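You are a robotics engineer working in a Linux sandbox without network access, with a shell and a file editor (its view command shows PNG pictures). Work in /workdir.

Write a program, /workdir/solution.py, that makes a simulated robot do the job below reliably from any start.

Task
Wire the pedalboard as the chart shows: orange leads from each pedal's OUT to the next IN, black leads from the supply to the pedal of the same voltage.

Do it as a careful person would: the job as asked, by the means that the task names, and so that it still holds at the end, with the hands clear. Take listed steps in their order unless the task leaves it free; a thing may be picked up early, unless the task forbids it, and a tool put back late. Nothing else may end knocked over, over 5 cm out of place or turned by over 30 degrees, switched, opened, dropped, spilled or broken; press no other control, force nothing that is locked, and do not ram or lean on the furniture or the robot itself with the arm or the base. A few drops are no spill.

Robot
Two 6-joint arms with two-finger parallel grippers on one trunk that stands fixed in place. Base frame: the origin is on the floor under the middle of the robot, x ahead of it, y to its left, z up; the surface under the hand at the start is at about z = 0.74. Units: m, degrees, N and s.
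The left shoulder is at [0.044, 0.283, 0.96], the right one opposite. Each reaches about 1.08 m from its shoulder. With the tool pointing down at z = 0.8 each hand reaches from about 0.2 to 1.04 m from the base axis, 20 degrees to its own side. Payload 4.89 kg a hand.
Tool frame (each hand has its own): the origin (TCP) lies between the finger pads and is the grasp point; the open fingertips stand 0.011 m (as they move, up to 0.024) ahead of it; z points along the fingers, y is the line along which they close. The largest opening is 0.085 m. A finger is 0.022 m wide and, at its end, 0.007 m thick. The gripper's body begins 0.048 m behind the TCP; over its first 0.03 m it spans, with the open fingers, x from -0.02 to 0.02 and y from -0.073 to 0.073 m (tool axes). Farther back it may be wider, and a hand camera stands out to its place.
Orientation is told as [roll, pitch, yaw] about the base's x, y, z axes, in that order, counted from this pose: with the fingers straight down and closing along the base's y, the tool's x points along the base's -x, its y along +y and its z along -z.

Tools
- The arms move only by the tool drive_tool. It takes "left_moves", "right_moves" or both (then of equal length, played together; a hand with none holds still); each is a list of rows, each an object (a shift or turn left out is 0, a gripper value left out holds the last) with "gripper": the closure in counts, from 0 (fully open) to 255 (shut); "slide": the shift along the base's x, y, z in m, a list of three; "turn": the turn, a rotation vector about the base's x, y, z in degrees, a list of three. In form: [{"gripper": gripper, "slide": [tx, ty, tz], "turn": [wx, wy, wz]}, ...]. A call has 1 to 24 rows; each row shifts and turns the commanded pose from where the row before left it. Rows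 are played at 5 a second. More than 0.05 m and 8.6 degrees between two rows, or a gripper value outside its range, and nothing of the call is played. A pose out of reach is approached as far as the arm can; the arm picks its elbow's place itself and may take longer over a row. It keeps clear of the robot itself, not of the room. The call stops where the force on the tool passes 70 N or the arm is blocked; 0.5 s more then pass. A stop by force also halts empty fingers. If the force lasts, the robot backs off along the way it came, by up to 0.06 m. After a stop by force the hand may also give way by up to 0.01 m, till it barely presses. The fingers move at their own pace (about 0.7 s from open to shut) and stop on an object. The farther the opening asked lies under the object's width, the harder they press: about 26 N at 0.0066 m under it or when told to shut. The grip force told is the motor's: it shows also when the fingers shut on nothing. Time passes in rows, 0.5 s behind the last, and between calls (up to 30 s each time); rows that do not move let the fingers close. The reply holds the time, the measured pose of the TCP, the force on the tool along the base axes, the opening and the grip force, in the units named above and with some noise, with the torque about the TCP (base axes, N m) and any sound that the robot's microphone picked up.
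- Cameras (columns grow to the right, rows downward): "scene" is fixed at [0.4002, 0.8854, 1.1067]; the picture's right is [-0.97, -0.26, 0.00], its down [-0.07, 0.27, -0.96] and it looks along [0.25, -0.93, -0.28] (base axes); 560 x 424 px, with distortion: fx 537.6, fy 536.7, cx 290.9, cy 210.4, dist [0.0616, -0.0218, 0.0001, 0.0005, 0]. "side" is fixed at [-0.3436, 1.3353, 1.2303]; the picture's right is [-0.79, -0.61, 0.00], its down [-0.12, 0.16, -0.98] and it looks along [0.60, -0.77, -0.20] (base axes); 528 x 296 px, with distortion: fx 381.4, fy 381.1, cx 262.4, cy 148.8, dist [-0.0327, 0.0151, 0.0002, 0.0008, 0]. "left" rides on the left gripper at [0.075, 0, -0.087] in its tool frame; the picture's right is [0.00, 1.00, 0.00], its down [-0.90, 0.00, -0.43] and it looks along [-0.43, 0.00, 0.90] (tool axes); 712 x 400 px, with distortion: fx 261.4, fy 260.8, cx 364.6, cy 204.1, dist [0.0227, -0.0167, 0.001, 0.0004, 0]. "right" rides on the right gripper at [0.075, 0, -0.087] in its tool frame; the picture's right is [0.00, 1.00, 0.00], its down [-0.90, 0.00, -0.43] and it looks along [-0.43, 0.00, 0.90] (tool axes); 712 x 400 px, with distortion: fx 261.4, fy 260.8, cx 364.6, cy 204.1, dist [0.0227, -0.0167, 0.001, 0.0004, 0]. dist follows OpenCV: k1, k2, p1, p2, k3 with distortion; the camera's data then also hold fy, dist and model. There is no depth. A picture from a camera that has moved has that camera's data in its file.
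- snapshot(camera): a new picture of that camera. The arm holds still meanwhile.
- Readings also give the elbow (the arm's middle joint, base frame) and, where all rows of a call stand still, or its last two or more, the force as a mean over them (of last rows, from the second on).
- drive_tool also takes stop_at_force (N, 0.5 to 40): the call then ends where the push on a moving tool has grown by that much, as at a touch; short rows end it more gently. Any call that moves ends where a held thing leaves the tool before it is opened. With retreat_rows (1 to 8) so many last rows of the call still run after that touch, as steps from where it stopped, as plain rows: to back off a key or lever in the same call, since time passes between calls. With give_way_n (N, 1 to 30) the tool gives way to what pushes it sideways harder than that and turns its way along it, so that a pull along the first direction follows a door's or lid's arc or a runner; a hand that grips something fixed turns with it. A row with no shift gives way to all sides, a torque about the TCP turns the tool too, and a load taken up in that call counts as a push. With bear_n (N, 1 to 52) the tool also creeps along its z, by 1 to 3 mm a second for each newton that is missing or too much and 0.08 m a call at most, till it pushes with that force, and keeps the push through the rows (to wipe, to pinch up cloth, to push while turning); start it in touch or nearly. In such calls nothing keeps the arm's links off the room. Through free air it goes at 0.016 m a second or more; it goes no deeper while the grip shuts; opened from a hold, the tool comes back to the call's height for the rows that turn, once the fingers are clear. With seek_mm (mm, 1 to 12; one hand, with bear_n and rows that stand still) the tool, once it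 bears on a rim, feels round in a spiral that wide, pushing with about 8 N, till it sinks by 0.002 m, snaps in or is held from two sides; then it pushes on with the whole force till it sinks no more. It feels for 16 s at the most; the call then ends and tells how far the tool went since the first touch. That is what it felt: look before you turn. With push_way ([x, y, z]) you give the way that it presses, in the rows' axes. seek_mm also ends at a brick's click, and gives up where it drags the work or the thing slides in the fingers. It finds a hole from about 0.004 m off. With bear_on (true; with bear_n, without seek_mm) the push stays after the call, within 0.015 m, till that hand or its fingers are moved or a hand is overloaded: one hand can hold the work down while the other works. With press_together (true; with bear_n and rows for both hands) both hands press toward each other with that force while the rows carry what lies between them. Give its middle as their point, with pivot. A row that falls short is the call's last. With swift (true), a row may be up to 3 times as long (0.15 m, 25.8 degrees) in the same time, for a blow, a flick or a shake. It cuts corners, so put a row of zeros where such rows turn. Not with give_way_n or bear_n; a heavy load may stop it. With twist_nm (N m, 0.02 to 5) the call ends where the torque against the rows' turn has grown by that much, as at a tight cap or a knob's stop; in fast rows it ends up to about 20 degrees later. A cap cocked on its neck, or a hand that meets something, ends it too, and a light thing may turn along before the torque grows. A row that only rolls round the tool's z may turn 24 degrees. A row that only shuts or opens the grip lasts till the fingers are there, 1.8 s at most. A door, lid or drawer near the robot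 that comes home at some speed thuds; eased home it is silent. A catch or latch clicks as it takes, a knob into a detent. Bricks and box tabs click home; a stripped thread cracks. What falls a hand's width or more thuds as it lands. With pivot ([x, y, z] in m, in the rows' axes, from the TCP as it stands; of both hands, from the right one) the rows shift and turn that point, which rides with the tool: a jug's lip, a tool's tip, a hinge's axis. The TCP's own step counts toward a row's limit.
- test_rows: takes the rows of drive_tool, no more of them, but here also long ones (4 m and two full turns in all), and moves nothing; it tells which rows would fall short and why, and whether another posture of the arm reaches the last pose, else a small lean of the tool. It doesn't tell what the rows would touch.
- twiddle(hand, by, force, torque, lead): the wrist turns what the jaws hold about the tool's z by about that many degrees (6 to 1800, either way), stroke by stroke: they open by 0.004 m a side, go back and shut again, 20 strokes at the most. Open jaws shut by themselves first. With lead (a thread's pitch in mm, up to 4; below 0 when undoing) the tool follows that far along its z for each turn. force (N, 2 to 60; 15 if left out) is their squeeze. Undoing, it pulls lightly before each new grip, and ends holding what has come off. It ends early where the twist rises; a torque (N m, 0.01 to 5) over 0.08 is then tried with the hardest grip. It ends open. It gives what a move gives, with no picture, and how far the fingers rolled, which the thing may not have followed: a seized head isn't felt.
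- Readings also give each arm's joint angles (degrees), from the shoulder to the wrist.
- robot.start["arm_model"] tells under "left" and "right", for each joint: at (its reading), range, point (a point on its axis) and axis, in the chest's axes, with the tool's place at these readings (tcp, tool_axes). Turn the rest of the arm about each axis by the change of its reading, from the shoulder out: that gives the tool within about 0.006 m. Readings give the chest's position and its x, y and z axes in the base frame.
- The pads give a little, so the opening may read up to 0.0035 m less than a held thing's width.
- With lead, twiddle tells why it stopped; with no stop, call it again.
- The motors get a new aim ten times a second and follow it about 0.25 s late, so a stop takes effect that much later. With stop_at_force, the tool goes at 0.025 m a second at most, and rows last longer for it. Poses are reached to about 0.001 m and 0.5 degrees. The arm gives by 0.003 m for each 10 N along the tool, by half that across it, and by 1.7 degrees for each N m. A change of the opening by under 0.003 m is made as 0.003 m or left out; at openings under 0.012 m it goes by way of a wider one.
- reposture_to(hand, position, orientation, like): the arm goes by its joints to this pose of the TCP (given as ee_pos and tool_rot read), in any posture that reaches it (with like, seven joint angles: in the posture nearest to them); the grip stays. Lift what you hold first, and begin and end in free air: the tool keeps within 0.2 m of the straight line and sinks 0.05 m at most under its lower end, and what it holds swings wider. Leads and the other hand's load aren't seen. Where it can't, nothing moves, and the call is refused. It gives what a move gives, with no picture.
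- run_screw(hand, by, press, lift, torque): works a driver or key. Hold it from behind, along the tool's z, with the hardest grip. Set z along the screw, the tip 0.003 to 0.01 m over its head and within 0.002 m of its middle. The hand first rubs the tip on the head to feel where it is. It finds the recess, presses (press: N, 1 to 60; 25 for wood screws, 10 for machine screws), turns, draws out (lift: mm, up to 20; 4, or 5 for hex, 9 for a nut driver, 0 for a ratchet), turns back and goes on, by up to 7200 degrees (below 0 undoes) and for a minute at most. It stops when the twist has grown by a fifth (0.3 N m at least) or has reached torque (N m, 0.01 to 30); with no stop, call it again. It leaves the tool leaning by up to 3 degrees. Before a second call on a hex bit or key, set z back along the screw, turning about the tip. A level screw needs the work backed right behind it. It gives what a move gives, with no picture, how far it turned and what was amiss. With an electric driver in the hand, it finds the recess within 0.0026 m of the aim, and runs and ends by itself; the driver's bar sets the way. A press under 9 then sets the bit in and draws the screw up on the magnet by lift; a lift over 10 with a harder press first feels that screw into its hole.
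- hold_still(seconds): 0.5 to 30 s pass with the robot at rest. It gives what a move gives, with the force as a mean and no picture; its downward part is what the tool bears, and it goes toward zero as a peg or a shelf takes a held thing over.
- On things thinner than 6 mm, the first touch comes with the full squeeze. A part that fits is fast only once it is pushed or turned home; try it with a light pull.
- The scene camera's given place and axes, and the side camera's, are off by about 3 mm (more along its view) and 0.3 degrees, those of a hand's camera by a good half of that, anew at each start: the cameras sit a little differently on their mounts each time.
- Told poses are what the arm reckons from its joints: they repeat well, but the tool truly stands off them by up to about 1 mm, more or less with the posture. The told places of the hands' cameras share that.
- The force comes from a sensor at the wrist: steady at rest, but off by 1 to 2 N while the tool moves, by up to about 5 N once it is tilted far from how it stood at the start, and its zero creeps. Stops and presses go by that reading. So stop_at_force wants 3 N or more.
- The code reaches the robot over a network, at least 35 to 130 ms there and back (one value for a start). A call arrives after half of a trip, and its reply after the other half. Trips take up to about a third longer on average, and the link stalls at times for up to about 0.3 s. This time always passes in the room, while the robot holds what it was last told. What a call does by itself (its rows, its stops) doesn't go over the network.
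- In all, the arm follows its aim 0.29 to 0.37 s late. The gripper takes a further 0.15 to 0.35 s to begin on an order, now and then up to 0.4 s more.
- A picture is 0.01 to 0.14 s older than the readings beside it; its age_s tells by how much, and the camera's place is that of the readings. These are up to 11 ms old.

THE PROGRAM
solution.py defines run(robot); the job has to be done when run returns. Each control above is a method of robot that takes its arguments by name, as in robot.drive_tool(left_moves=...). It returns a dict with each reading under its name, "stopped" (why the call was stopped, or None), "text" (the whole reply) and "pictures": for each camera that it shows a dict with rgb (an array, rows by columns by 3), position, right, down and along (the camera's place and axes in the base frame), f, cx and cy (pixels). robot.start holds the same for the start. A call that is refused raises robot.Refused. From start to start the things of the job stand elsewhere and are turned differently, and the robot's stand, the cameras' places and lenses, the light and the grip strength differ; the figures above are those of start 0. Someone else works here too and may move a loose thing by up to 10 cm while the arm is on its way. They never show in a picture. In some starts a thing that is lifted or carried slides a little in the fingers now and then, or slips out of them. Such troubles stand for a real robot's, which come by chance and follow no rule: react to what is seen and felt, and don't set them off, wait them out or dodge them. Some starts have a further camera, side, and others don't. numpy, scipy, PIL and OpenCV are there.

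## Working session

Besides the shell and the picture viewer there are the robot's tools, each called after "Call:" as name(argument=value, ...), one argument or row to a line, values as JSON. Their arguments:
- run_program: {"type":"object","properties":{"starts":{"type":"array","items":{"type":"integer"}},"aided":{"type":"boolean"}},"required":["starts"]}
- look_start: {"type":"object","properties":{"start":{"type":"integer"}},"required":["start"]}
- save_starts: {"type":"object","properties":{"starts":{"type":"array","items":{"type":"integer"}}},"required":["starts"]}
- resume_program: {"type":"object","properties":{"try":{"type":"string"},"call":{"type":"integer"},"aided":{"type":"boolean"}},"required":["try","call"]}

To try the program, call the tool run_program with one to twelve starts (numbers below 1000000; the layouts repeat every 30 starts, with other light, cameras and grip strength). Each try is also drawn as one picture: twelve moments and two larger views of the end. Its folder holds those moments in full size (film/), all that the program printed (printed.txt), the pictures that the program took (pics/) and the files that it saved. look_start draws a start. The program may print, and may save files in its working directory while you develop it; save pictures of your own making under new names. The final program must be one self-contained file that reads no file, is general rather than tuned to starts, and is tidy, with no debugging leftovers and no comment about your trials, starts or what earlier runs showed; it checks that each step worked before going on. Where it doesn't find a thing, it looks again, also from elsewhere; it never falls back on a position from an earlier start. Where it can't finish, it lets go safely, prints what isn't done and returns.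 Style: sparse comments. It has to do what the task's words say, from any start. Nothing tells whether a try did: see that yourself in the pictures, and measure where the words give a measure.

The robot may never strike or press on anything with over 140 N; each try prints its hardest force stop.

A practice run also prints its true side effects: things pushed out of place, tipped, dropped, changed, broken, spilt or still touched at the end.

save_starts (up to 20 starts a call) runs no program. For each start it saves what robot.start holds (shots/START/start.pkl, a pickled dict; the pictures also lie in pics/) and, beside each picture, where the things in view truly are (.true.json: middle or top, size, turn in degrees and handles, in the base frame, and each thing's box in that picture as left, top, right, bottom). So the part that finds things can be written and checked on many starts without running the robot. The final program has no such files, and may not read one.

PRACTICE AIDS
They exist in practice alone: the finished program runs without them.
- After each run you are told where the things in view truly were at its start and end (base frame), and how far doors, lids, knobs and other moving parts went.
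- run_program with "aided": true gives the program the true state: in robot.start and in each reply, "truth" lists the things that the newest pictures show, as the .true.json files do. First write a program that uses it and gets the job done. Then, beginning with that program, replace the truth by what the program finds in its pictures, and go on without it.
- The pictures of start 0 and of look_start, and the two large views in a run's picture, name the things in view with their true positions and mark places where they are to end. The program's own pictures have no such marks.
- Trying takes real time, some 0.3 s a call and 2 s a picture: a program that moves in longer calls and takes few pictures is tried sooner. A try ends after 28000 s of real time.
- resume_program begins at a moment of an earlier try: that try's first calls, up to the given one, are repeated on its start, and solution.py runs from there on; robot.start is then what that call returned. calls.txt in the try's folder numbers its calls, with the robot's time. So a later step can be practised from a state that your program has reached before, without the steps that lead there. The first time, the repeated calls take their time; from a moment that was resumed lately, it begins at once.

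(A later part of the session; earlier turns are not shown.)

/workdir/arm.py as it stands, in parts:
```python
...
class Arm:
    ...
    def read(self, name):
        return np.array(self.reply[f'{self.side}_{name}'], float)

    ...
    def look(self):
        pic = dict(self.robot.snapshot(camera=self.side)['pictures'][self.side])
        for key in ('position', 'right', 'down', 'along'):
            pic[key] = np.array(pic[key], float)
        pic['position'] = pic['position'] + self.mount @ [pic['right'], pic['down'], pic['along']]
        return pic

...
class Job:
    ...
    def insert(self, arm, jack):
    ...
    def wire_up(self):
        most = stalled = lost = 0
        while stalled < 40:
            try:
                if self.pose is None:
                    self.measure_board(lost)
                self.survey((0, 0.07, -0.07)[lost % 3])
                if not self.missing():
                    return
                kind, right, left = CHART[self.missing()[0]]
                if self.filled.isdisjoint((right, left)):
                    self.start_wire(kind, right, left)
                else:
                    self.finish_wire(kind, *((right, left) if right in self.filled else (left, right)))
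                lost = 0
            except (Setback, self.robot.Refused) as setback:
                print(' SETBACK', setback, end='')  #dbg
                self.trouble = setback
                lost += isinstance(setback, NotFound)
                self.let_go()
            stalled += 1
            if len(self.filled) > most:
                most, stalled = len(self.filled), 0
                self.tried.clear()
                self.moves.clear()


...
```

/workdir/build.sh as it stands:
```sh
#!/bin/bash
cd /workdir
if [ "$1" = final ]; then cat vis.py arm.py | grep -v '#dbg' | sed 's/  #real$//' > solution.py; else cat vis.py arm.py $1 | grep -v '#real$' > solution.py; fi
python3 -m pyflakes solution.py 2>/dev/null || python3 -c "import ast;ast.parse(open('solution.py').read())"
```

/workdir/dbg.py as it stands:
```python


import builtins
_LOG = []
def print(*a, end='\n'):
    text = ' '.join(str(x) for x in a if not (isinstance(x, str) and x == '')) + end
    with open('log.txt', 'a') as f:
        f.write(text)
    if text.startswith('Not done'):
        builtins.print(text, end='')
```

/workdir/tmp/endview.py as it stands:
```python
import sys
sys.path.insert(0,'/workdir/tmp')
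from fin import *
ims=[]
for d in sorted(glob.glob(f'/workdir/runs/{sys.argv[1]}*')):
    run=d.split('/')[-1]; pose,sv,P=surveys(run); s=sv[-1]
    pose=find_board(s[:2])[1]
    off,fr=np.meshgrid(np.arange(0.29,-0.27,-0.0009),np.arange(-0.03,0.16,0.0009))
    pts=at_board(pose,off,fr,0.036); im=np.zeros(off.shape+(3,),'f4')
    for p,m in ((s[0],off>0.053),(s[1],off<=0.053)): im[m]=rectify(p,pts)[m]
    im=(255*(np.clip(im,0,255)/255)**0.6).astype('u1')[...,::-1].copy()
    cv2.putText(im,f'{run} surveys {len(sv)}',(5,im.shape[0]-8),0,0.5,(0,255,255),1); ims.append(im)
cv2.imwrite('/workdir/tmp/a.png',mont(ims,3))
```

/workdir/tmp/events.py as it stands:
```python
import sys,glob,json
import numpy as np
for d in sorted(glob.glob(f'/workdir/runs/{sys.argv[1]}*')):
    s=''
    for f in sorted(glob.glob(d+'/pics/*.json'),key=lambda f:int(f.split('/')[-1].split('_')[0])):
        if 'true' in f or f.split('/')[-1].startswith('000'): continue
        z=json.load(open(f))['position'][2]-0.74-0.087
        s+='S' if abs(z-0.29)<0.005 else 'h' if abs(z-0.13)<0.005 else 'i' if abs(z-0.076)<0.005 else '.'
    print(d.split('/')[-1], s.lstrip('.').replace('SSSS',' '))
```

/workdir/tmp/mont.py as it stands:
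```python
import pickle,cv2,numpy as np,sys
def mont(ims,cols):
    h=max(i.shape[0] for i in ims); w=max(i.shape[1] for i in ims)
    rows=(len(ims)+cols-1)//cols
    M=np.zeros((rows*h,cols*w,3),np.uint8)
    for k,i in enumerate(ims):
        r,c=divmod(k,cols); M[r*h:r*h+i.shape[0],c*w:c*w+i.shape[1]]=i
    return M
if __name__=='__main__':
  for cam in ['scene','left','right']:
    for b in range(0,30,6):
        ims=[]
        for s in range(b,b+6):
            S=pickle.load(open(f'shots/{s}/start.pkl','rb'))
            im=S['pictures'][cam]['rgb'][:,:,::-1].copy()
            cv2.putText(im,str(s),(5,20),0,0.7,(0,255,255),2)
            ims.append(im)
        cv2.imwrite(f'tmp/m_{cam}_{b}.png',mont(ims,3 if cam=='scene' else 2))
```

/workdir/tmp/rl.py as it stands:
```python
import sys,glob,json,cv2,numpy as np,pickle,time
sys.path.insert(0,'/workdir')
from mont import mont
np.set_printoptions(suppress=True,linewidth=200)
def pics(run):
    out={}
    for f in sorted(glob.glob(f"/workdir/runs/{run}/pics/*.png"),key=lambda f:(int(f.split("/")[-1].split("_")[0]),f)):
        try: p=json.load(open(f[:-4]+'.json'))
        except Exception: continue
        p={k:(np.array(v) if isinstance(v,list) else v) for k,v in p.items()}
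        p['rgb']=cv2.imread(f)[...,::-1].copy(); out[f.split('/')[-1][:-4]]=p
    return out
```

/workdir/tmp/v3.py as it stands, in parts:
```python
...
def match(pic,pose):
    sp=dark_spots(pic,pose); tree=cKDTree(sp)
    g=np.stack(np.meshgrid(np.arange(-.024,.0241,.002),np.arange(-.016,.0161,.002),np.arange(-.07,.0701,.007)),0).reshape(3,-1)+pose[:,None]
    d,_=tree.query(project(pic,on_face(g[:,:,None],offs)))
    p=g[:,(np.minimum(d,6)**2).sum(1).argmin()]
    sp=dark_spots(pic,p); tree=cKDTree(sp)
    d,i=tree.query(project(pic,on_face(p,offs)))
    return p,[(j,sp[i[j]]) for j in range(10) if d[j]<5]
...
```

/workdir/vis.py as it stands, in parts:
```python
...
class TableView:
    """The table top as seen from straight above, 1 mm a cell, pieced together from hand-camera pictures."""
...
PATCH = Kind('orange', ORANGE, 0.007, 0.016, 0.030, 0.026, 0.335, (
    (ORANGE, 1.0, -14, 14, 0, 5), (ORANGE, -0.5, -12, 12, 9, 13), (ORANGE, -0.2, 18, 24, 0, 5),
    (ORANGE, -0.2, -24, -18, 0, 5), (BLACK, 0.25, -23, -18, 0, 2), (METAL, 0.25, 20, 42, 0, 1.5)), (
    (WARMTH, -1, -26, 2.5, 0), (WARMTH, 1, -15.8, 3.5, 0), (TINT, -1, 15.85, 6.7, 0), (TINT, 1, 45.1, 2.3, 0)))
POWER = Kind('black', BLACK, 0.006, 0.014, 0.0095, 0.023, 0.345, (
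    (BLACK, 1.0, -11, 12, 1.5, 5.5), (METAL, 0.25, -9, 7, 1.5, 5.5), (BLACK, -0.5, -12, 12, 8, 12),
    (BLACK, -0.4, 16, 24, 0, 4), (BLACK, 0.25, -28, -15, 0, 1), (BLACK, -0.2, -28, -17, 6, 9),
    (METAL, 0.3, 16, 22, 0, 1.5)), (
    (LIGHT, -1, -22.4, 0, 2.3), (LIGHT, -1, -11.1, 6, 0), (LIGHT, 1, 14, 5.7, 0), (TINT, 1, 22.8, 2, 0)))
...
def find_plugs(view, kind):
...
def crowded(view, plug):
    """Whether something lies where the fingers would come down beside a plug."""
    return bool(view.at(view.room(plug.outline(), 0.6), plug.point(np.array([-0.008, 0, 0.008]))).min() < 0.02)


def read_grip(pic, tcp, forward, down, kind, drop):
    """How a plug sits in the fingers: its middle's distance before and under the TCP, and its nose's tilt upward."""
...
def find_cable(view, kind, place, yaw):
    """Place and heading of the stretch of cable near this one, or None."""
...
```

```bash
cd /workdir && (i=0; for r in 040_start1021 040_start1013 040_start1019 037_start779 037_start918 036_start400 035_start121 040_start1000 040_start1008 037_start669 037_start637 034_start82; do i=$((i+1)); echo "$r 0.$((5+i%5)) $i"; done | OMP_NUM_THREADS=1 nohup xargs -P1 -L1 python3 tmp/mock2.py > tmp/fuzz.txt 2>&1 &) ; cat tmp/seq2.py; python3 tmp/events.py 040_start1019; sed -n 16,20p runs/040_start1019/log.txt
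```

```text
import sys
sys.path.insert(0,'/workdir/tmp')
from fin import *
# run cols scale idx  o0 o1 f0 f1
run=sys.argv[1]; cols=int(sys.argv[2]); sc=float(sys.argv[3]); idx=eval(sys.argv[4]); o0,o1,f0,f1=map(float,sys.argv[5:9])
pose,sv,P=surveys(run)
print(len(sv),pose)
def draw2(pose,s,tag,sc):
    hid=[box_corners(pose,(-0.2,0.2),(-0.1,-0.3),(0,0.001))]
    v=TableView(s,(pose[0]-f1,pose[1]+o0),(pose[0]-f0,pose[1]+o1),hid)
    im=(255*(np.clip(v.rgb,0,255)/255)**0.7).astype('u1')[::-1,::-1,::-1].copy()
    if sc!=1: im=cv2.resize(im,None,fx=sc,fy=sc,interpolation=cv2.INTER_AREA if sc<1 else cv2.INTER_CUBIC)
    cv2.putText(im,tag,(5,18),0,0.6,(0,255,255),2); return im
cv2.imwrite('/workdir/tmp/a.png',mont([draw2(pose,sv[i],str(i),sc) for i in idx if i<len(sv)],cols))
040_start1019  h h h h h h h SShi hi h hi hi h hi hi. SShi h hi hi hi hi hi hi 
spread r@-19,9,98 c0.0
first -0.137 [-22.  25.] r@-14,10,-30 c0.0 grip -0.7,-0.2,0.0 hole [[-0.4, -1.2]] in 19:-2 29:9 max 16 F [-5.2  0.9 -1. ] at [ 0.3 -0.5]
second -0.206 r@-22,25,-89 c0.3 grip 4.0,0.6,-2.3 hole [[-0.0, -1.2]] BLOCKED 13:-2 15:7 19:7 19:14 22:13 25:14 28:13 31:12 34:14 37:7 38:18 F [-18.  -3.   2.] at [-2.7 -2.5] SETBACK the board gave way -> [-24.  13.]board [ 8.2 -3.3  8.2] 0.99

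second -0.206 r@-24,14,-66 c0.0 grip 1.0,0.4,-0.6 hole [[-0.0, -0.8]] in 19:-2 30:16 max 16 F [-5.2  0.9 -1.9] at [ 0.1 -0.9]
```

```bash
cd /workdir && grep -l "gave way" runs/*/log.txt runs/*/printed.txt 2>/dev/null; python3 - <<'EOF'
import re,glob,collections
d=collections.defaultdict(list)
for f in sorted(glob.glob('runs/0[234]*/log.txt')):
    for n,l in enumerate(open(f),1):
        m=re.match(r'(?:first|second) (\S+)',l)
        k=re.search(r' in (?:\S+ )*?(\d+):(-?\d+) max (\d+)',l)
        if m and k: d[m[1]].append((int(k[1]),int(k[3]),f.split('/')[1]))
import numpy as np
for j,v in sorted(d.items(),key=lambda kv:float(kv[0])):
    a=np.array([x[:2] for x in v]); print(j,len(v),'depth',np.percentile(a[:,0],[5,50,95,100]),'max',np.percentile(a[:,1],[5,50,95,100]))
print(sorted(d['-0.206'],reverse=True)[:12])
EOF
```

```text
runs/034_start99/log.txt
runs/040_start1019/log.txt
-0.206 60 depth [28. 30. 33. 34.] max [11. 15. 20. 21.]
-0.137 60 depth [28. 30. 32. 32.] max [11. 16. 19. 21.]
-0.106 56 depth [ 8.    9.5  10.25 11.  ] max [ 7. 11. 12. 12.]
-0.075 60 depth [28.95 30.   31.   33.  ] max [11. 16. 19. 20.]
-0.031 59 depth [ 8.  9. 10. 11.] max [ 9. 11. 13. 13.]
0.000 60 depth [ 8.    9.   10.05 11.  ] max [ 8. 11. 12. 13.]
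0.031 57 depth [ 8.  9. 10. 10.] max [ 8. 11. 12. 13.]
0.075 60 depth [28. 30. 31. 31.] max [11.   16.   20.05 22.  ]
0.106 58 depth [ 8. 10. 10. 11.] max [ 9.   11.   12.15 13.  ]
0.137 60 depth [28. 29. 31. 35.] max [11.   14.   19.05 21.  ]
0.181 60 depth [28.  30.  32.1 35. ] max [11. 15. 19. 20.]
0.212 58 depth [ 7.  9. 11. 11.] max [ 7. 11. 12. 13.]
[(34, 21, '040_start1000'), (33, 18, '040_start1011'), (33, 16, '040_start1027'), (33, 14, '037_start779'), (32, 20, '037_start711'), (32, 19, '035_start88'), (32, 19, '035_start76'), (32, 17, '035_start86'), (32, 17, '034_start94'), (32, 16, '035_start82'), (32, 14, '037_start816'), (32, 14, '034_start126')]
```

```bash
cd /workdir && grep -n -A2 "gave way" runs/034_start99/log.txt; grep -h -E "^(first|second) -0.206" runs/03[4-7]*/log.txt runs/040*/log.txt | sed -E 's/hole //; s/ +/ /g' | awk '{$1="";print}' | sort -t, -k3 | cut -c1-170 | grep -E " (3[2-9]):" ; ls runs/040_start1019/pics | sed -n '150,200p' | grep png | tr '\n' ' '
```

```text
10:first 0.137 [34. 12.] l@30,23,86 c0.0 grip 1.8,0.8,-3.2 hole [[-0.0, -2.4]] BLOCKED 18:-2 18:10 21:9 24:10 25:16 27:16 31:16 33:19 36:17 40:17 F [-16.   6.  -0.] at [2.8 0.4] SETBACK the board gave way -> [ 8. 14.]board [ 6.2  2.  -5.9] 0.99
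11-
12-first 0.181 [ 8. 10.] l@9,6,90 c0.0 grip 0.8,0.0,-0.3 hole [[-0.0, -2.4]] in 15:-4 29:15 max 15 F [-5.5  1.5 -0.6] at [ 0.  -0.1]
 -0.206 [-14. 11.] r@-25,19,-50 c0.0 grip -0.5,0.0,0.3 [[-1.2, -0.0]] in 16:-3 33:12 max 14 F [-8.3 0.6 -0.2] at [-0.1 -0.8]board [ 1.3 -0.6 1.4] 0.99
 -0.206 [-14. 11.] r@-26,21,-51 c0.0 grip -0.1,0.8,-2.3 [[-0.4, 1.2]] in 15:-3 32:12 max 16 F [-6.1 -1. -0.4] at [-0.4 -1.1]
 -0.206 [-14. 11.] r@-25,20,-61 c0.0 grip -0.4,-0.2,-0.3 [[-0.4, -0.4]] in 20:-1 32:13 max 14 F [-7. 1.5 -0.6] at [-0.1 -0.9]
 -0.206 [-14. 11.] r@-25,21,-65 c0.0 grip 0.7,0.2,0.6 [[-0.0, 0.4]] in 19:-2 32:10 max 14 F [-2.9 1.1 -3.1] at [-0.8 -1. ]board [ 1.2 -0.6 1.5] 0.99
 -0.206 [-14. 11.] r@-26,22,-67 c0.0 grip -0.9,0.2,0.6 [[-0.8, -0.0]] in 20:-2 32:13 max 19 F [-7.8 0.2 -0.8] at [-0.8 -0.6]
 -0.206 r@-26,17,-77 c0.0 grip -0.6,0.0,0.0 [[-0.0, -0.4]] in 18:-2 33:13 max 16 F [-4.8 0. -3.5] at [-0.8 -0.6]board [ 2. -0.8 1.7] 0.99
 -0.206 r@-22,25,-89 c0.3 grip 4.0,0.6,-2.3 [[-0.0, -1.2]] BLOCKED 13:-2 15:7 19:7 19:14 22:13 25:14 28:13 31:12 34:14 37:7 38:18 F [-18. -3. 2.] at [-2.7 -2.5] SETBACK t
 -0.206 r@-26,21,-92 c0.0 grip 0.5,0.2,0.6 [[0.4, -0.0]] in 14:-2 32:9 max 19 F [-4.5 -1.4 -1.5] at [-1.1 -0.6]board [ 1.1 -0.1 0.9] 1.0
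 -0.206 r@-26,20,-93 c0.0 grip 0.9,0.2,1.1 [[-0.0, 0.4]] in 11:1 34:17 max 21 F [-8.1 0.9 -1.2] at [-1.2 -0.6]board [ 1.4 -0.4 1.6] 0.99
 -0.206 r@-26,21,-94 c0.0 grip -0.4,0.0,0.3 [[-0.4, -0.0]] in 20:-1 32:13 max 17 F [-5.5 -0.6 -1.3] at [-0.4 -0.9]
 -0.206 r@-26,24,-94 c0.3 grip 0.2,0.2,0.3 [[-0.4, 0.4]] in 15:-3 32:10 max 20 F [-4.1 -0.2 -1.5] at [-0.4 -1.4]
 -0.206 r@-27,20,-97 c0.0 grip -0.9,0.2,-0.6 [[-0.4, -0.8]] in 19:-0 32:11 max 13 F [-7.9 1.5 -1. ] at [-0.3 -0.3]board [ 1. -0.4 1.3] 0.98
 -0.206 r@-26,20,-97 c0.0 grip -1.1,0.2,0.0 [[0.4, -0.4]] in 18:-2 32:16 max 17 F [-7. 0. 0.2] at [-0.2 -0.3]board [ 1.5 -0.3 1.7] 0.99
288_left.png 304_left.png 305_right.png 307_left.png 308_right.png 312_right.png 319_right.png 334_left.png 335_right.png 337_left.png 338_right.png 341_right.png 357_left.png 358_right.png 360_left.png 361_right.png 364_right.png 371_right.png 386_left.png 387_right.png 389_left.png 390_right.png 393_right.png 401_right.png 416_right.png 426_left.png 
```

```bash
cd /workdir && python3 tmp/endview.py 040 2>&1 | tail -3; sleep 420; cat tmp/fuzz.txt
```

```text
040_start1021 ok 679
040_start1013 ok 498
040_start1019 ok 508
```

View /workdir/tmp/a.png

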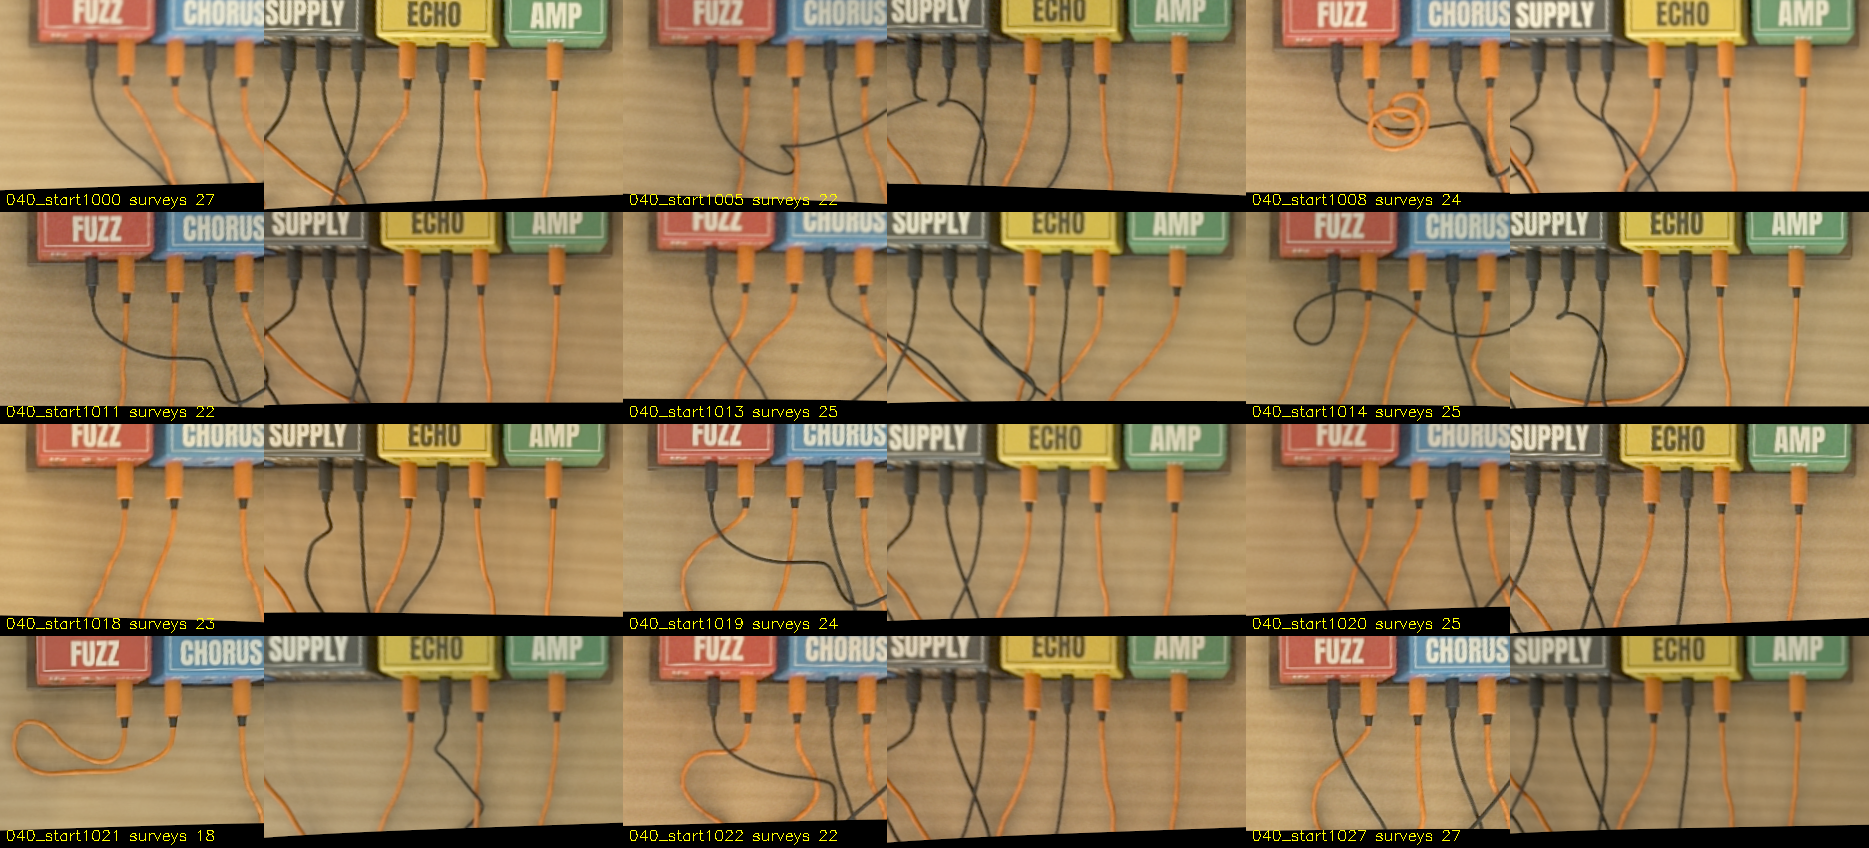

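```bash
cd /workdir && cat > tmp/fuzzv.py <<'EOF'
import sys,traceback,warnings
sys.path.insert(0,'/workdir/tmp'); sys.path.insert(0,'/workdir')
from rl import *
from vis import *
rng=np.random.default_rng(0); n=0; t0=time.time()
for run in ['040_start1018','040_start1021','040_start1013','037_start918','037_start779','036_start400']:
    P=pics(run); t1=time.time()
    ks=[k for k in P if not k.startswith('000') and ('left' in k or 'right' in k) and P[k]['position'][2]<1.0]
    if run in('040_start1018','040_start1021'): first=[ks[-1]]*60
    else: first=[]
    for k in first+list(rng.choice(ks,400)):
        if time.time()-t1>85: break
        p=P[k]; fwd=p['along']*[1,1,0]; fwd/=np.linalg.norm(fwd)
        c=(p['position']+0.055*fwd)[:2]+rng.normal(0,0.004 if first and k==first[0] else 0.06,2)
        try:
            view=TableView([p],c-0.1,c+0.1)
            for kind in (PATCH,POWER):
                for plug in find_plugs(view,kind): crowded(view,plug)
                find_cable(view,kind,c,rng.uniform(-3,3))
                tcp=p['position']+0.075*fwd+[0,0,-0.087]
                read_grip(p,tcp,fwd,np.array([0,0,-1.]),kind,rng.uniform(0.016,0.06))
            n+=1
        except Exception: print(run,k); traceback.print_exc()
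print(n)
EOF
OMP_NUM_THREADS=1 timeout 570 python3 tmp/fuzzv.py 2>&1 | tail -30; cat tmp/fuzz.txt
```

```text
1937
040_start1021 ok 679
040_start1013 ok 498
040_start1019 ok 508
037_start779 ok 520
037_start918 ok 631
036_start400 ok 484
```

```bash
cd /workdir && sleep 570; cat tmp/fuzz.txt; pgrep -f mock2 | wc -l
```

```text
040_start1021 ok 679
040_start1013 ok 498
040_start1019 ok 508
037_start779 ok 520
037_start918 ok 631
036_start400 ok 484
035_start121 ok 529
040_start1000 ok 653
040_start1008 ok 576
037_start669 ok 359
2
```

```bash
cd /workdir && while pgrep -f 'tmp/mock2.py 0' >/dev/null; do sleep 10; [ $SECONDS -gt 540 ] && break; done; cat tmp/fuzz.txt | tail -3; python3 - <<'EOF'
s=open('arm.py').read()
old='''            except (Setback, self.robot.Refused) as setback:
                print(' SETBACK', setback, end='')  #dbg
                self.trouble = setback
                lost += isinstance(setback, NotFound)
'''
new='''            except (Setback, self.robot.Refused, ValueError) as setback:
                print(' SETBACK', repr(setback) if isinstance(setback, ValueError) else setback, end='')  #dbg
                # A ValueError comes from a picture that leaves nothing to fit, so it also calls for another look.
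                lost += isinstance(setback, (NotFound, ValueError))
                self.trouble = setback
'''
assert old in s
open('arm.py','w').write(s.replace(old,new))
EOF
./build.sh dbg.py
```

```text
040_start1000 ok 653
040_start1008 ok 576
037_start669 ok 359
```

```bash
cd /workdir && cat tmp/fuzz.txt | tail -4; ps aux | grep -c '[m]ock2'; ps aux | grep '[m]ock2' | cut -c1-200
```

```text
035_start121 ok 529
040_start1000 ok 653
040_start1008 ok 576
037_start669 ok 359
2
agent    11207  0.0  0.0   3528  2404 ?        S    16:05   0:00 xargs -P1 -L1 python3 tmp/mock2.py
```

Call:
run_program(
  starts=[1051,1048,1049,1053,1054,1055,1056,1059,1062,1064,1066,1069],
)

```text
start 1051: the program ran to its end; ended at 1234 s after 592 calls; force stops 0; side effects: none; picture: runs/041_start1051/film.png
truly, at the start (base frame, m): patch lead middle [0.685, 0.163, 0.744]; patch plug middle [0.682, 0.226, 0.747], turned 52.0 degrees; patch plug middle [0.715, 0.252, 0.747], turned 43.0 degrees; patch lead middle [0.566, -0.146, 0.743]; patch plug middle [0.554, -0.028, 0.747], turned 3.0 degrees; patch plug middle [0.596, -0.031, 0.747], turned 139.0 degrees; patch lead middle [0.572, -0.389, 0.743]; patch plug middle [0.554, -0.272, 0.747], turned 6.0 degrees; patch plug middle [0.596, -0.273, 0.747], turned 142.0 degrees; power lead middle [0.438, 0.113, 0.743]; power plug middle [0.39, 0.21, 0.746], turned 42.0 degrees; power plug middle [0.431, 0.221, 0.746], turned 21.0 degrees; power lead middle [0.531, -0.249, 0.743]; power plug middle [0.453, -0.173, 0.746], turned 51.0 degrees; power plug middle [0.488, -0.149, 0.746], turned 40.0 degrees; power lead middle [0.477, -0.421, 0.743]
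truly, at the end (base frame, m): patch lead middle [0.58, 0.069, 0.76]; patch plug middle [0.639, 0.033, 0.776], turned 84.0 degrees; patch plug middle [0.637, -0.011, 0.776], turned -75.0 degrees; patch lead middle [0.524, -0.144, 0.759]; patch plug middle [0.636, -0.073, 0.776], turned -90.0 degrees; patch plug middle [0.632, -0.223, 0.776], turned -78.0 degrees; patch lead middle [0.514, -0.316, 0.759]; patch plug middle [0.63, -0.285, 0.776], turned -85.0 degrees; patch plug middle [0.628, -0.354, 0.776], turned 87.0 degrees; power lead middle [0.581, -0.034, 0.767]; power plug middle [0.632, 0.064, 0.776], turned -91.0 degrees; power plug middle [0.627, -0.117, 0.776], turned -89.0 degrees; power lead middle [0.527, -0.121, 0.764]; power plug middle [0.629, -0.042, 0.776], turned -90.0 degrees; power plug middle [0.625, -0.179, 0.776], turned 52.0 degrees; power lead middle [0.532, -0.185, 0.769]

start 1048: the program ran to its end; ended at 1141 s after 558 calls; force stops 0; side effects: none; picture: runs/041_start1048/film.png
truly, at the start (base frame, m): patch lead middle [0.768, 0.297, 0.743]; patch plug middle [0.743, 0.408, 0.747], turned 16.0 degrees; patch plug middle [0.784, 0.416, 0.747], turned 28.0 degrees; patch lead middle [0.724, -0.017, 0.743]; patch plug middle [0.709, 0.101, 0.747], turned 5.0 degrees; patch plug middle [0.751, 0.099, 0.747], turned 141.0 degrees; patch lead middle [0.754, -0.324, 0.743]; patch plug middle [0.717, -0.211, 0.747], turned 16.0 degrees; patch plug middle [0.759, -0.205, 0.747], turned 154.0 degrees; power lead middle [0.598, 0.234, 0.742]; power plug middle [0.51, 0.302, 0.746], turned -171.0 degrees; power plug middle [0.545, 0.326, 0.746], turned 37.0 degrees; power lead middle [0.637, 0.046, 0.743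]; power plug middle [0.625, 0.154, 0.746], turned 9.0 degrees; power plug middle [0.667, 0.151, 0.746], turned 44.0 degrees; power lead middle [0.644, -0.206, 0.743]
truly, at the end (base frame, m): patch lead middle [0.681, 0.204, 0.766]; patch plug middle [0.789, 0.218, 0.776], turned -88.0 degrees; patch plug middle [0.79, 0.174, 0.776], turned -81.0 degrees; patch lead middle [0.682, 0.036, 0.758]; patch plug middle [0.791, 0.112, 0.776], turned -61.0 degrees; patch plug middle [0.793, -0.038, 0.776], turned 89.0 degrees; patch lead middle [0.764, -0.089, 0.814]; patch plug middle [0.795, -0.1, 0.776], turned -88.0 degrees; patch plug middle [0.796, -0.169, 0.776], turned 77.0 degrees; power lead middle [0.701, 0.166, 0.772]; power plug middle [0.785, 0.068, 0.776], turned -89.0 degrees; power plug middle [0.781, 0.248, 0.776], turned 88.0 degrees; power lead middle [0.683, 0.069, 0.76]; power plug middle [0.783, 0.143, 0.776], turned -89.0 degrees; power plug middle [0.786, 0.006, 0.776], turned 86.0 degrees; power lead middle [0.695, -0.047, 0.767]

start 1049: the program ran to its end; ended at 1166 s after 569 calls; force stops 0; side effects: none; picture: runs/041_start1049/film.png
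truly, at the start (base frame, m): patch lead middle [0.665, 0.211, 0.743]; patch plug middle [0.601, 0.311, 0.747], turned 44.0 degrees; patch plug middle [0.64, 0.327, 0.747], turned 174.0 degrees; patch lead middle [0.579, -0.11, 0.743]; patch plug middle [0.554, 0.006, 0.747], turned 10.0 degrees; patch plug middle [0.596, 0.008, 0.747], turned 144.0 degrees; patch lead middle [0.571, -0.348, 0.743]; patch plug middle [0.539, -0.234, 0.747], turned 13.0 degrees; patch plug middle [0.581, -0.23, 0.747], turned 147.0 degrees; power lead middle [0.475, 0.168, 0.743]; power plug middle [0.429, 0.266, 0.746], turned 40.0 degrees; power plug middle [0.469, 0.276, 0.746], turned 20.0 degrees; power lead middle [0.468, -0.215, 0.743]; power plug middle [0.43, -0.113, 0.746], turned 19.0 degrees; power plug middle [0.471, -0.106, 0.746], turned 148.0 degrees; power lead middle [0.452, -0.333, 0.743]
truly, at the end (base frame, m): patch lead middle [0.543, 0.119, 0.762]; patch plug middle [0.649, 0.116, 0.776], turned 87.0 degrees; patch plug middle [0.647, 0.072, 0.776], turned -90.0 degrees; patch lead middle [0.53, -0.059, 0.759]; patch plug middle [0.644, 0.01, 0.776], turned -63.0 degrees; patch plug middle [0.637, -0.14, 0.776], turned 85.0 degrees; patch lead middle [0.517, -0.232, 0.76]; patch plug middle [0.634, -0.202, 0.776], turned -92.0 degrees; patch plug middle [0.63, -0.271, 0.776], turned -86.0 degrees; power lead middle [0.564, 0.042, 0.774]; power plug middle [0.635, -0.034, 0.776], turned -97.0 degrees; power plug middle [0.643, 0.147, 0.776], turned 92.0 degrees; power lead middle [0.534, -0.025, 0.761]; power plug middle [0.638, 0.041, 0.776], turned -92.0 degrees; power plug middle [0.632, -0.096, 0.776], turned -91.0 degrees; power lead middle [0.528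, -0.113, 0.758]

start 1053: the program ran to its end; ended at 1188 s after 592 calls; force stops 0; side effects: none; picture: runs/041_start1053/film.png
truly, at the start (base frame, m): patch lead middle [0.586, 0.09, 0.743]; patch plug middle [0.591, 0.208, 0.747], turned -2.0 degrees; patch plug middle [0.632, 0.199, 0.747], turned 124.0 degrees; patch lead middle [0.604, -0.057, 0.743]; patch plug middle [0.592, 0.061, 0.747], turned -1.0 degrees; patch plug middle [0.634, 0.058, 0.747], turned 147.0 degrees; patch lead middle [0.6, -0.305, 0.743]; patch plug middle [0.593, -0.186, 0.747], turned 1.0 degrees; patch plug middle [0.635, -0.191, 0.747], turned 138.0 degrees; power lead middle [0.551, 0.216, 0.742]; power plug middle [0.508, 0.313, 0.746], turned 127.0 degrees; power plug middle [0.548, 0.327, 0.746], turned 21.0 degrees; power lead middle [0.467, -0.096, 0.743]; power plug middle [0.5, 0.007, 0.746], turned -9.0 degrees; power plug middle [0.537, -0.013, 0.746], turned -16.0 degrees; power lead middle [0.474, -0.303, 0.743]
truly, at the end (base frame, m): patch lead middle [0.555, 0.138, 0.759]; patch plug middle [0.669, 0.17, 0.776], turned -87.0 degrees; patch plug middle [0.67, 0.126, 0.776], turned -86.0 degrees; patch lead middle [0.577, -0.005, 0.76]; patch plug middle [0.676, -0.086, 0.776], turned 89.0 degrees; patch plug middle [0.672, 0.064, 0.776], turned -86.0 degrees; patch lead middle [0.564, -0.185, 0.759]; patch plug middle [0.678, -0.148, 0.776], turned 83.0 degrees; patch plug middle [0.68, -0.217, 0.776], turned 89.0 degrees; power lead middle [0.571, 0.108, 0.769]; power plug middle [0.666, 0.02, 0.776], turned -91.0 degrees; power plug middle [0.661, 0.201, 0.776], turned 95.0 degrees; power lead middle [0.565, 0.02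, 0.76]; power plug middle [0.664, 0.095, 0.776], turned -81.0 degrees; power plug middle [0.668, -0.042, 0.776], turned 86.0 degrees; power lead middle [0.568, -0.077, 0.759]

start 1054: the program ran to its end; ended at 1088 s after 519 calls; force stops 0; side effects: none; picture: runs/041_start1054/film.png
truly, at the start (base frame, m): patch lead middle [0.746, 0.256, 0.743]; patch plug middle [0.675, 0.351, 0.747], turned 34.0 degrees; patch plug middle [0.713, 0.37, 0.747], turned -155.0 degrees; patch lead middle [0.648, -0.039, 0.743]; patch plug middle [0.597, 0.068, 0.747], turned 23.0 degrees; patch plug middle [0.638, 0.08, 0.747], turned 159.0 degrees; patch lead middle [0.635, -0.354, 0.743]; patch plug middle [0.597, -0.241, 0.747], turned 16.0 degrees; patch plug middle [0.639, -0.235, 0.747], turned 155.0 degrees; power lead middle [0.56, 0.284, 0.743]; power plug middle [0.537, 0.39, 0.746], turned 27.0 degrees; power plug middle [0.579, 0.391, 0.746], turned 7.0 degrees; power lead middle [0.47, -0.029, 0.743]; power plug middle [0.488, 0.078, 0.746], turned 6.0 degrees; power plug middle [0.527, 0.064, 0.746], turned -15.0 degrees; power lead middle [0.474, -0.245, 0.743]
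truly, at the end (base frame, m): patch lead middle [0.61, 0.162, 0.761]; patch plug middle [0.717, 0.156, 0.776], turned 86.0 degrees; patch plug middle [0.713, 0.112, 0.776], turned -92.0 degrees; patch lead middle [0.595, -0.017, 0.759]; patch plug middle [0.709, 0.05, 0.776], turned -92.0 degrees; patch plug middle [0.699, -0.099, 0.776], turned -88.0 degrees; patch lead middle [0.578, -0.187, 0.76]; patch plug middle [0.695, -0.161, 0.776], turned -93.0 degrees; patch plug middle [0.69, -0.23, 0.776], turned 83.0 degrees; power lead middle [0.629, 0.088, 0.774]; power plug middle [0.699, 0.007, 0.776], turned -93.0 degrees; power plug middle [0.712, 0.187, 0.776], turned -84.0 degrees; power lead middle [0.598, 0.014, 0.76]; power plug middle [0.705, 0.082, 0.776], turned -93.0 degrees; power plug middle [0.695, -0.055, 0.776], turned 0.0 degrees; power lead middle [0.598, -0.071, 0.76]

start 1055: the program ran to its end; ended at 1301 s after 612 calls; force stops 0; side effects: none; picture: runs/041_start1055/film.png
truly, at the start (base frame, m): patch lead middle [0.629, 0.195, 0.744]; patch plug middle [0.656, 0.307, 0.747], turned 156.0 degrees; patch plug middle [0.691, 0.299, 0.747], turned 157.0 degrees; patch lead middle [0.626, -0.045, 0.743]; patch plug middle [0.599, 0.07, 0.747], turned 12.0 degrees; patch plug middle [0.641, 0.072, 0.747], turned 145.0 degrees; patch lead middle [0.59, -0.331, 0.744]; patch plug middle [0.593, -0.213, 0.747], turned 167.0 degrees; patch plug middle [0.635, -0.221, 0.747], turned 168.0 degrees; power lead middle [0.554, 0.183, 0.743]; power plug middle [0.47, 0.251, 0.746], turned 55.0 degrees; power plug middle [0.502, 0.278, 0.746], turned -162.0 degrees; power lead middle [0.541, -0.013, 0.743]; power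 plug middle [0.508, 0.09, 0.746], turned 26.0 degrees; power plug middle [0.55, 0.095, 0.746], turned 42.0 degrees; power lead middle [0.533, -0.344, 0.743]
truly, at the end (base frame, m): patch lead middle [0.559, 0.107, 0.76]; patch plug middle [0.673, 0.132, 0.776], turned -85.0 degrees; patch plug middle [0.674, 0.088, 0.776], turned 49.0 degrees; patch lead middle [0.567, -0.05, 0.759]; patch plug middle [0.675, 0.025, 0.776], turned 90.0 degrees; patch plug middle [0.678, -0.124, 0.776], turned 89.0 degrees; patch lead middle [0.564, -0.221, 0.759]; patch plug middle [0.679, -0.186, 0.776], turned 81.0 degrees; patch plug middle [0.679, -0.255, 0.776], turned 89.0 degrees; power lead middle [0.595, 0.055, 0.77]; power plug middle [0.669, -0.019, 0.776], turned -90.0 degrees; power plug middle [0.665, 0.163, 0.776], turned 84.0 degrees; power lead middle [0.568, -0.02, 0.761]; power plug middle [0.667, 0.056, 0.776], turned -88.0 degrees; power plug middle [0.67, -0.081, 0.776], turned -86.0 degrees; power lead middle [0.567, -0.107, 0.759]

start 1056: the program ran to its end; ended at 1181 s after 566 calls; force stops 0; side effects: none; picture: runs/041_start1056/film.png
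truly, at the start (base frame, m): patch lead middle [0.745, 0.209, 0.743]; patch plug middle [0.714, 0.324, 0.747], turned 171.0 degrees; patch plug middle [0.756, 0.327, 0.747], turned 173.0 degrees; patch lead middle [0.671, -0.16, 0.743]; patch plug middle [0.653, -0.048, 0.747], turned 14.0 degrees; patch plug middle [0.695, -0.048, 0.747], turned 83.0 degrees; patch lead middle [0.671, -0.35, 0.745]; patch plug middle [0.655, -0.232, 0.747], turned -122.0 degrees; patch plug middle [0.697, -0.234, 0.747], turned 38.0 degrees; power lead middle [0.595, 0.198, 0.743]; power plug middle [0.545, 0.295, 0.746], turned 43.0 degrees; power plug middle [0.585, 0.306, 0.746], turned 22.0 degrees; power lead middle [0.608, -0.064, 0.743]; power plug middle [0.567, 0.037, 0.746], turned 38.0 degrees; power plug middle [0.608, 0.045, 0.746], turned 28.0 degrees; power lead middle [0.643, -0.341, 0.742]
truly, at the end (base frame, m): patch lead middle [0.629, 0.105, 0.754]; patch plug middle [0.74, 0.136, 0.776], turned -92.0 degrees; patch plug middle [0.738, 0.092, 0.776], turned 88.0 degrees; patch lead middle [0.624, -0.04, 0.758]; patch plug middle [0.735, 0.03, 0.776], turned -83.0 degrees; patch plug middle [0.728, -0.119, 0.776], turned -89.0 degrees; patch lead middle [0.61, -0.21, 0.759]; patch plug middle [0.726, -0.181, 0.776], turned -16.0 degrees; patch plug middle [0.724, -0.25, 0.776], turned 85.0 degrees; power lead middle [0.652, 0.067, 0.775]; power plug middle [0.726, -0.013, 0.776], turned -101.0 degrees; power plug middle [0.734, 0.168, 0.776], turned 78.0 degrees; power lead middle [0.625, -0.008, 0.76]; power plug middle [0.729, 0.062, 0.776], turned -92.0 degrees; power plug middle [0.724, -0.075, 0.776], turned -88.0 degrees; power lead middle [0.619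, -0.096, 0.758]

start 1059: the program ran to its end; ended at 1145 s after 565 calls; force stops 0; side effects: none; picture: runs/041_start1059/film.png
truly, at the start (base frame, m): patch lead middle [0.666, 0.144, 0.743]; patch plug middle [0.707, 0.255, 0.747], turned -27.0 degrees; patch plug middle [0.743, 0.234, 0.747], turned -28.0 degrees; patch lead middle [0.624, -0.13, 0.743]; patch plug middle [0.604, -0.013, 0.747], turned 11.0 degrees; patch plug middle [0.646, -0.013, 0.747], turned 141.0 degrees; patch lead middle [0.638, -0.365, 0.743]; patch plug middle [0.593, -0.255, 0.747], turned 21.0 degrees; patch plug middle [0.634, -0.246, 0.747], turned 155.0 degrees; power lead middle [0.515, 0.093, 0.742]; power plug middle [0.462, 0.166, 0.746], turned 25.0 degrees; power plug middle [0.504, 0.171, 0.746], turned 12.0 degrees; power lead middle [0.571, -0.058, 0.742]; power plug middle [0.526, 0.034, 0.746], turned 169.0 degrees; power plug middle [0.563, 0.053, 0.746], turned 40.0 degrees; power lead middle [0.417, -0.244, 0.743]
truly, at the end (base frame, m): patch lead middle [0.582, 0.014, 0.758]; patch plug middle [0.687, 0.066, 0.776], turned -90.0 degrees; patch plug middle [0.688, 0.021, 0.776], turned 90.0 degrees; patch lead middle [0.579, -0.118, 0.758]; patch plug middle [0.688, -0.041, 0.776], turned -87.0 degrees; patch plug middle [0.689, -0.191, 0.776], turned 83.0 degrees; patch lead middle [0.574, -0.287, 0.76]; patch plug middle [0.689, -0.253, 0.776], turned 85.0 degrees; patch plug middle [0.69, -0.322, 0.776], turned 89.0 degrees; power lead middle [0.594, -0.007, 0.763]; power plug middle [0.68, 0.096, 0.776], turned 84.0 degrees; power plug middle [0.681, -0.085, 0.776], turned -93.0 degrees; power lead middle [0.58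, -0.073, 0.76]; power plug middle [0.681, -0.01, 0.776], turned -86.0 degrees; power plug middle [0.68, -0.147, 0.776], turned -73.0 degrees; power lead middle [0.586, -0.171, 0.76]

start 1062: the program ran to its end; ended at 1083 s after 527 calls; force stops 0; side effects: none; picture: runs/041_start1062/film.png
truly, at the start (base frame, m): patch lead middle [0.633, 0.106, 0.744]; patch plug middle [0.606, 0.222, 0.747], turned -177.0 degrees; patch plug middle [0.648, 0.225, 0.747], turned -177.0 degrees; patch lead middle [0.609, -0.13, 0.743]; patch plug middle [0.597, -0.011, 0.747], turned 5.0 degrees; patch plug middle [0.639, -0.014, 0.747], turned 137.0 degrees; patch lead middle [0.612, -0.343, 0.743]; patch plug middle [0.598, -0.225, 0.747], turned 92.0 degrees; patch plug middle [0.64, -0.228, 0.747], turned 164.0 degrees; power lead middle [0.593, 0.152, 0.743]; power plug middle [0.521, 0.233, 0.746], turned 48.0 degrees; power plug middle [0.557, 0.255, 0.746], turned 63.0 degrees; power lead middle [0.504, -0.118, 0.743]; power plug middle [0.477, -0.013, 0.746], turned 30.0 degrees; power plug middle [0.519, -0.011, 0.746], turned 9.0 degrees; power lead middle [0.539, -0.364, 0.743]
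truly, at the end (base frame, m): patch lead middle [0.568, 0.046, 0.76]; patch plug middle [0.683, 0.078, 0.776], turned -91.0 degrees; patch plug middle [0.682, 0.034, 0.776], turned -86.0 degrees; patch lead middle [0.567, -0.099, 0.759]; patch plug middle [0.679, -0.028, 0.776], turned 82.0 degrees; patch plug middle [0.674, -0.178, 0.776], turned 87.0 degrees; patch lead middle [0.556, -0.269, 0.76]; patch plug middle [0.672, -0.24, 0.776], turned 85.0 degrees; patch plug middle [0.67, -0.309, 0.776], turned 86.0 degrees; power lead middle [0.58, 0.03, 0.768]; power plug middle [0.671, -0.072, 0.776], turned -89.0 degrees; power plug middle [0.677, 0.109, 0.776], turned 88.0 degrees; power lead middle [0.57, -0.065, 0.761]; power plug middle [0.673, 0.003, 0.776], turned -93.0 degrees; power plug middle [0.669, -0.134, 0.776], turned -96.0 degrees; power lead middle [0.564, -0.155, 0.759]

start 1064: the program ran to its end; ended at 1379 s after 669 calls; force stops 0; side effects: none; picture: runs/041_start1064/film.png
truly, at the start (base frame, m): patch lead middle [0.685, 0.172, 0.743]; patch plug middle [0.692, 0.291, 0.747], turned -6.0 degrees; patch plug middle [0.733, 0.281, 0.747], turned 130.0 degrees; patch lead middle [0.706, -0.093, 0.75]; patch plug middle [0.698, -0.002, 0.747], turned 4.0 degrees; patch plug middle [0.741, -0.004, 0.747], turned 176.0 degrees; patch lead middle [0.707, -0.267, 0.744]; patch plug middle [0.686, -0.149, 0.747], turned 179.0 degrees; patch plug middle [0.727, -0.15, 0.747], turned 156.0 degrees; power lead middle [0.563, 0.308, 0.743]; power plug middle [0.606, 0.408, 0.746], turned -8.0 degrees; power plug middle [0.641, 0.385, 0.746], turned -28.0 degrees; power lead middle [0.607, 0.005, 0.743]; power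 plug middle [0.585, 0.111, 0.746], turned 17.0 degrees; power plug middle [0.627, 0.112, 0.746], turned 6.0 degrees; power lead middle [0.638, -0.221, 0.743]
truly, at the end (base frame, m): patch lead middle [0.664, 0.16, 0.759]; patch plug middle [0.779, 0.178, 0.776], turned -91.0 degrees; patch plug middle [0.778, 0.134, 0.776], turned -88.0 degrees; patch lead middle [0.683, 0.006, 0.765]; patch plug middle [0.776, 0.072, 0.776], turned -65.0 degrees; patch plug middle [0.77, -0.078, 0.776], turned 86.0 degrees; patch lead middle [0.652, -0.171, 0.76]; patch plug middle [0.768, -0.14, 0.776], turned -90.0 degrees; patch plug middle [0.766, -0.209, 0.776], turned 83.0 degrees; power lead middle [0.681, 0.038, 0.759]; power plug middle [0.77, 0.103, 0.776], turned 88.0 degrees; power plug middle [0.765, -0.034, 0.776], turned 90.0 degrees; power lead middle [0.686, 0.121, 0.769]; power plug middle [0.773, 0.209, 0.776], turned 80.0 degrees; power plug middle [0.767, 0.028, 0.776], turned -2.0 degrees; power lead middle [0.661, -0.052, 0.757]

start 1066: the program ran to its end; ended at 1206 s after 588 calls; force stops 0; side effects: none; picture: runs/041_start1066/film.png
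truly, at the start (base frame, m): patch lead middle [0.641, 0.208, 0.745]; patch plug middle [0.656, 0.312, 0.747], turned 24.0 degrees; patch plug middle [0.698, 0.312, 0.747], turned 8.0 degrees; patch lead middle [0.615, -0.176, 0.743]; patch plug middle [0.589, -0.06, 0.747], turned 11.0 degrees; patch plug middle [0.632, -0.058, 0.747], turned 144.0 degrees; patch lead middle [0.616, -0.389, 0.743]; patch plug middle [0.592, -0.273, 0.747], turned 11.0 degrees; patch plug middle [0.633, -0.272, 0.747], turned 47.0 degrees; power lead middle [0.602, 0.233, 0.743]; power plug middle [0.528, 0.312, 0.746], turned 50.0 degrees; power plug middle [0.563, 0.334, 0.746], turned 47.0 degrees; power lead middle [0.531, -0.068, 0.743]; power plug middle [0.555, 0.038, 0.746], turned -3.0 degrees; power plug middle [0.593, 0.021, 0.746], turned -8.0 degrees; power lead middle [0.55, -0.391, 0.743]
truly, at the end (base frame, m): patch lead middle [0.564, 0.158, 0.76]; patch plug middle [0.669, 0.151, 0.776], turned 91.0 degrees; patch plug middle [0.67, 0.107, 0.776], turned -86.0 degrees; patch lead middle [0.566, -0.033, 0.759]; patch plug middle [0.673, 0.045, 0.776], turned -85.0 degrees; patch plug middle [0.678, -0.104, 0.776], turned 90.0 degrees; patch lead middle [0.567, -0.205, 0.76]; patch plug middle [0.681, -0.166, 0.776], turned -87.0 degrees; patch plug middle [0.683, -0.235, 0.776], turned 75.0 degrees; power lead middle [0.567, 0.087, 0.761]; power plug middle [0.66, 0.182, 0.776], turned -83.0 degrees; power plug middle [0.667, 0.001, 0.776], turned 93.0 degrees; power lead middle [0.566, 0.001, 0.76]; power plug middle [0.664, 0.076, 0.776], turned -89.0 degrees; power plug middle [0.669, -0.061, 0.776], turned -80.0 degrees; power lead middle [0.585,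 -0.079, 0.757]

start 1069: the program ran to its end; ended at 1251 s after 593 calls; force stops 0; side effects: none; picture: runs/041_start1069/film.png
truly, at the start (base frame, m): patch lead middle [0.742, 0.163, 0.743]; patch plug middle [0.697, 0.269, 0.747], turned 23.0 degrees; patch plug middle [0.737, 0.283, 0.747], turned 101.0 degrees; patch lead middle [0.718, -0.138, 0.743]; patch plug middle [0.688, -0.023, 0.747], turned 12.0 degrees; patch plug middle [0.73, -0.019, 0.747], turned 151.0 degrees; patch lead middle [0.711, -0.436, 0.743]; patch plug middle [0.687, -0.319, 0.747], turned 9.0 degrees; patch plug middle [0.729, -0.318, 0.747], turned 148.0 degrees; power lead middle [0.618, 0.144, 0.743]; power plug middle [0.608, 0.253, 0.746], turned 20.0 degrees; power plug middle [0.65, 0.248, 0.746], turned 0.0 degrees; power lead middle [0.629, -0.163, 0.743]; power plug middle [0.595, -0.059, 0.746], turned 33.0 degrees; power plug middle [0.637, -0.054, 0.746], turned 13.0 degrees; power lead middle [0.556, -0.386, 0.743]
truly, at the end (base frame, m): patch lead middle [0.658, 0.012, 0.759]; patch plug middle [0.773, 0.025, 0.776], turned -87.0 degrees; patch plug middle [0.772, -0.019, 0.776], turned 62.0 degrees; patch lead middle [0.665, -0.156, 0.759]; patch plug middle [0.774, -0.081, 0.776], turned 90.0 degrees; patch plug middle [0.775, -0.231, 0.776], turned 90.0 degrees; patch lead middle [0.661, -0.328, 0.76]; patch plug middle [0.776, -0.293, 0.776], turned -88.0 degrees; patch plug middle [0.777, -0.362, 0.776], turned 87.0 degrees; power lead middle [0.692, -0.049, 0.773]; power plug middle [0.767, -0.125, 0.776], turned -92.0 degrees; power plug middle [0.765, 0.056, 0.776], turned 109.0 degrees; power lead middle [0.665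, -0.123, 0.761]; power plug middle [0.766, -0.05, 0.776], turned -89.0 degrees; power plug middle [0.768, -0.187, 0.776], turned 84.0 degrees; power lead middle [0.665, -0.213, 0.759]
```

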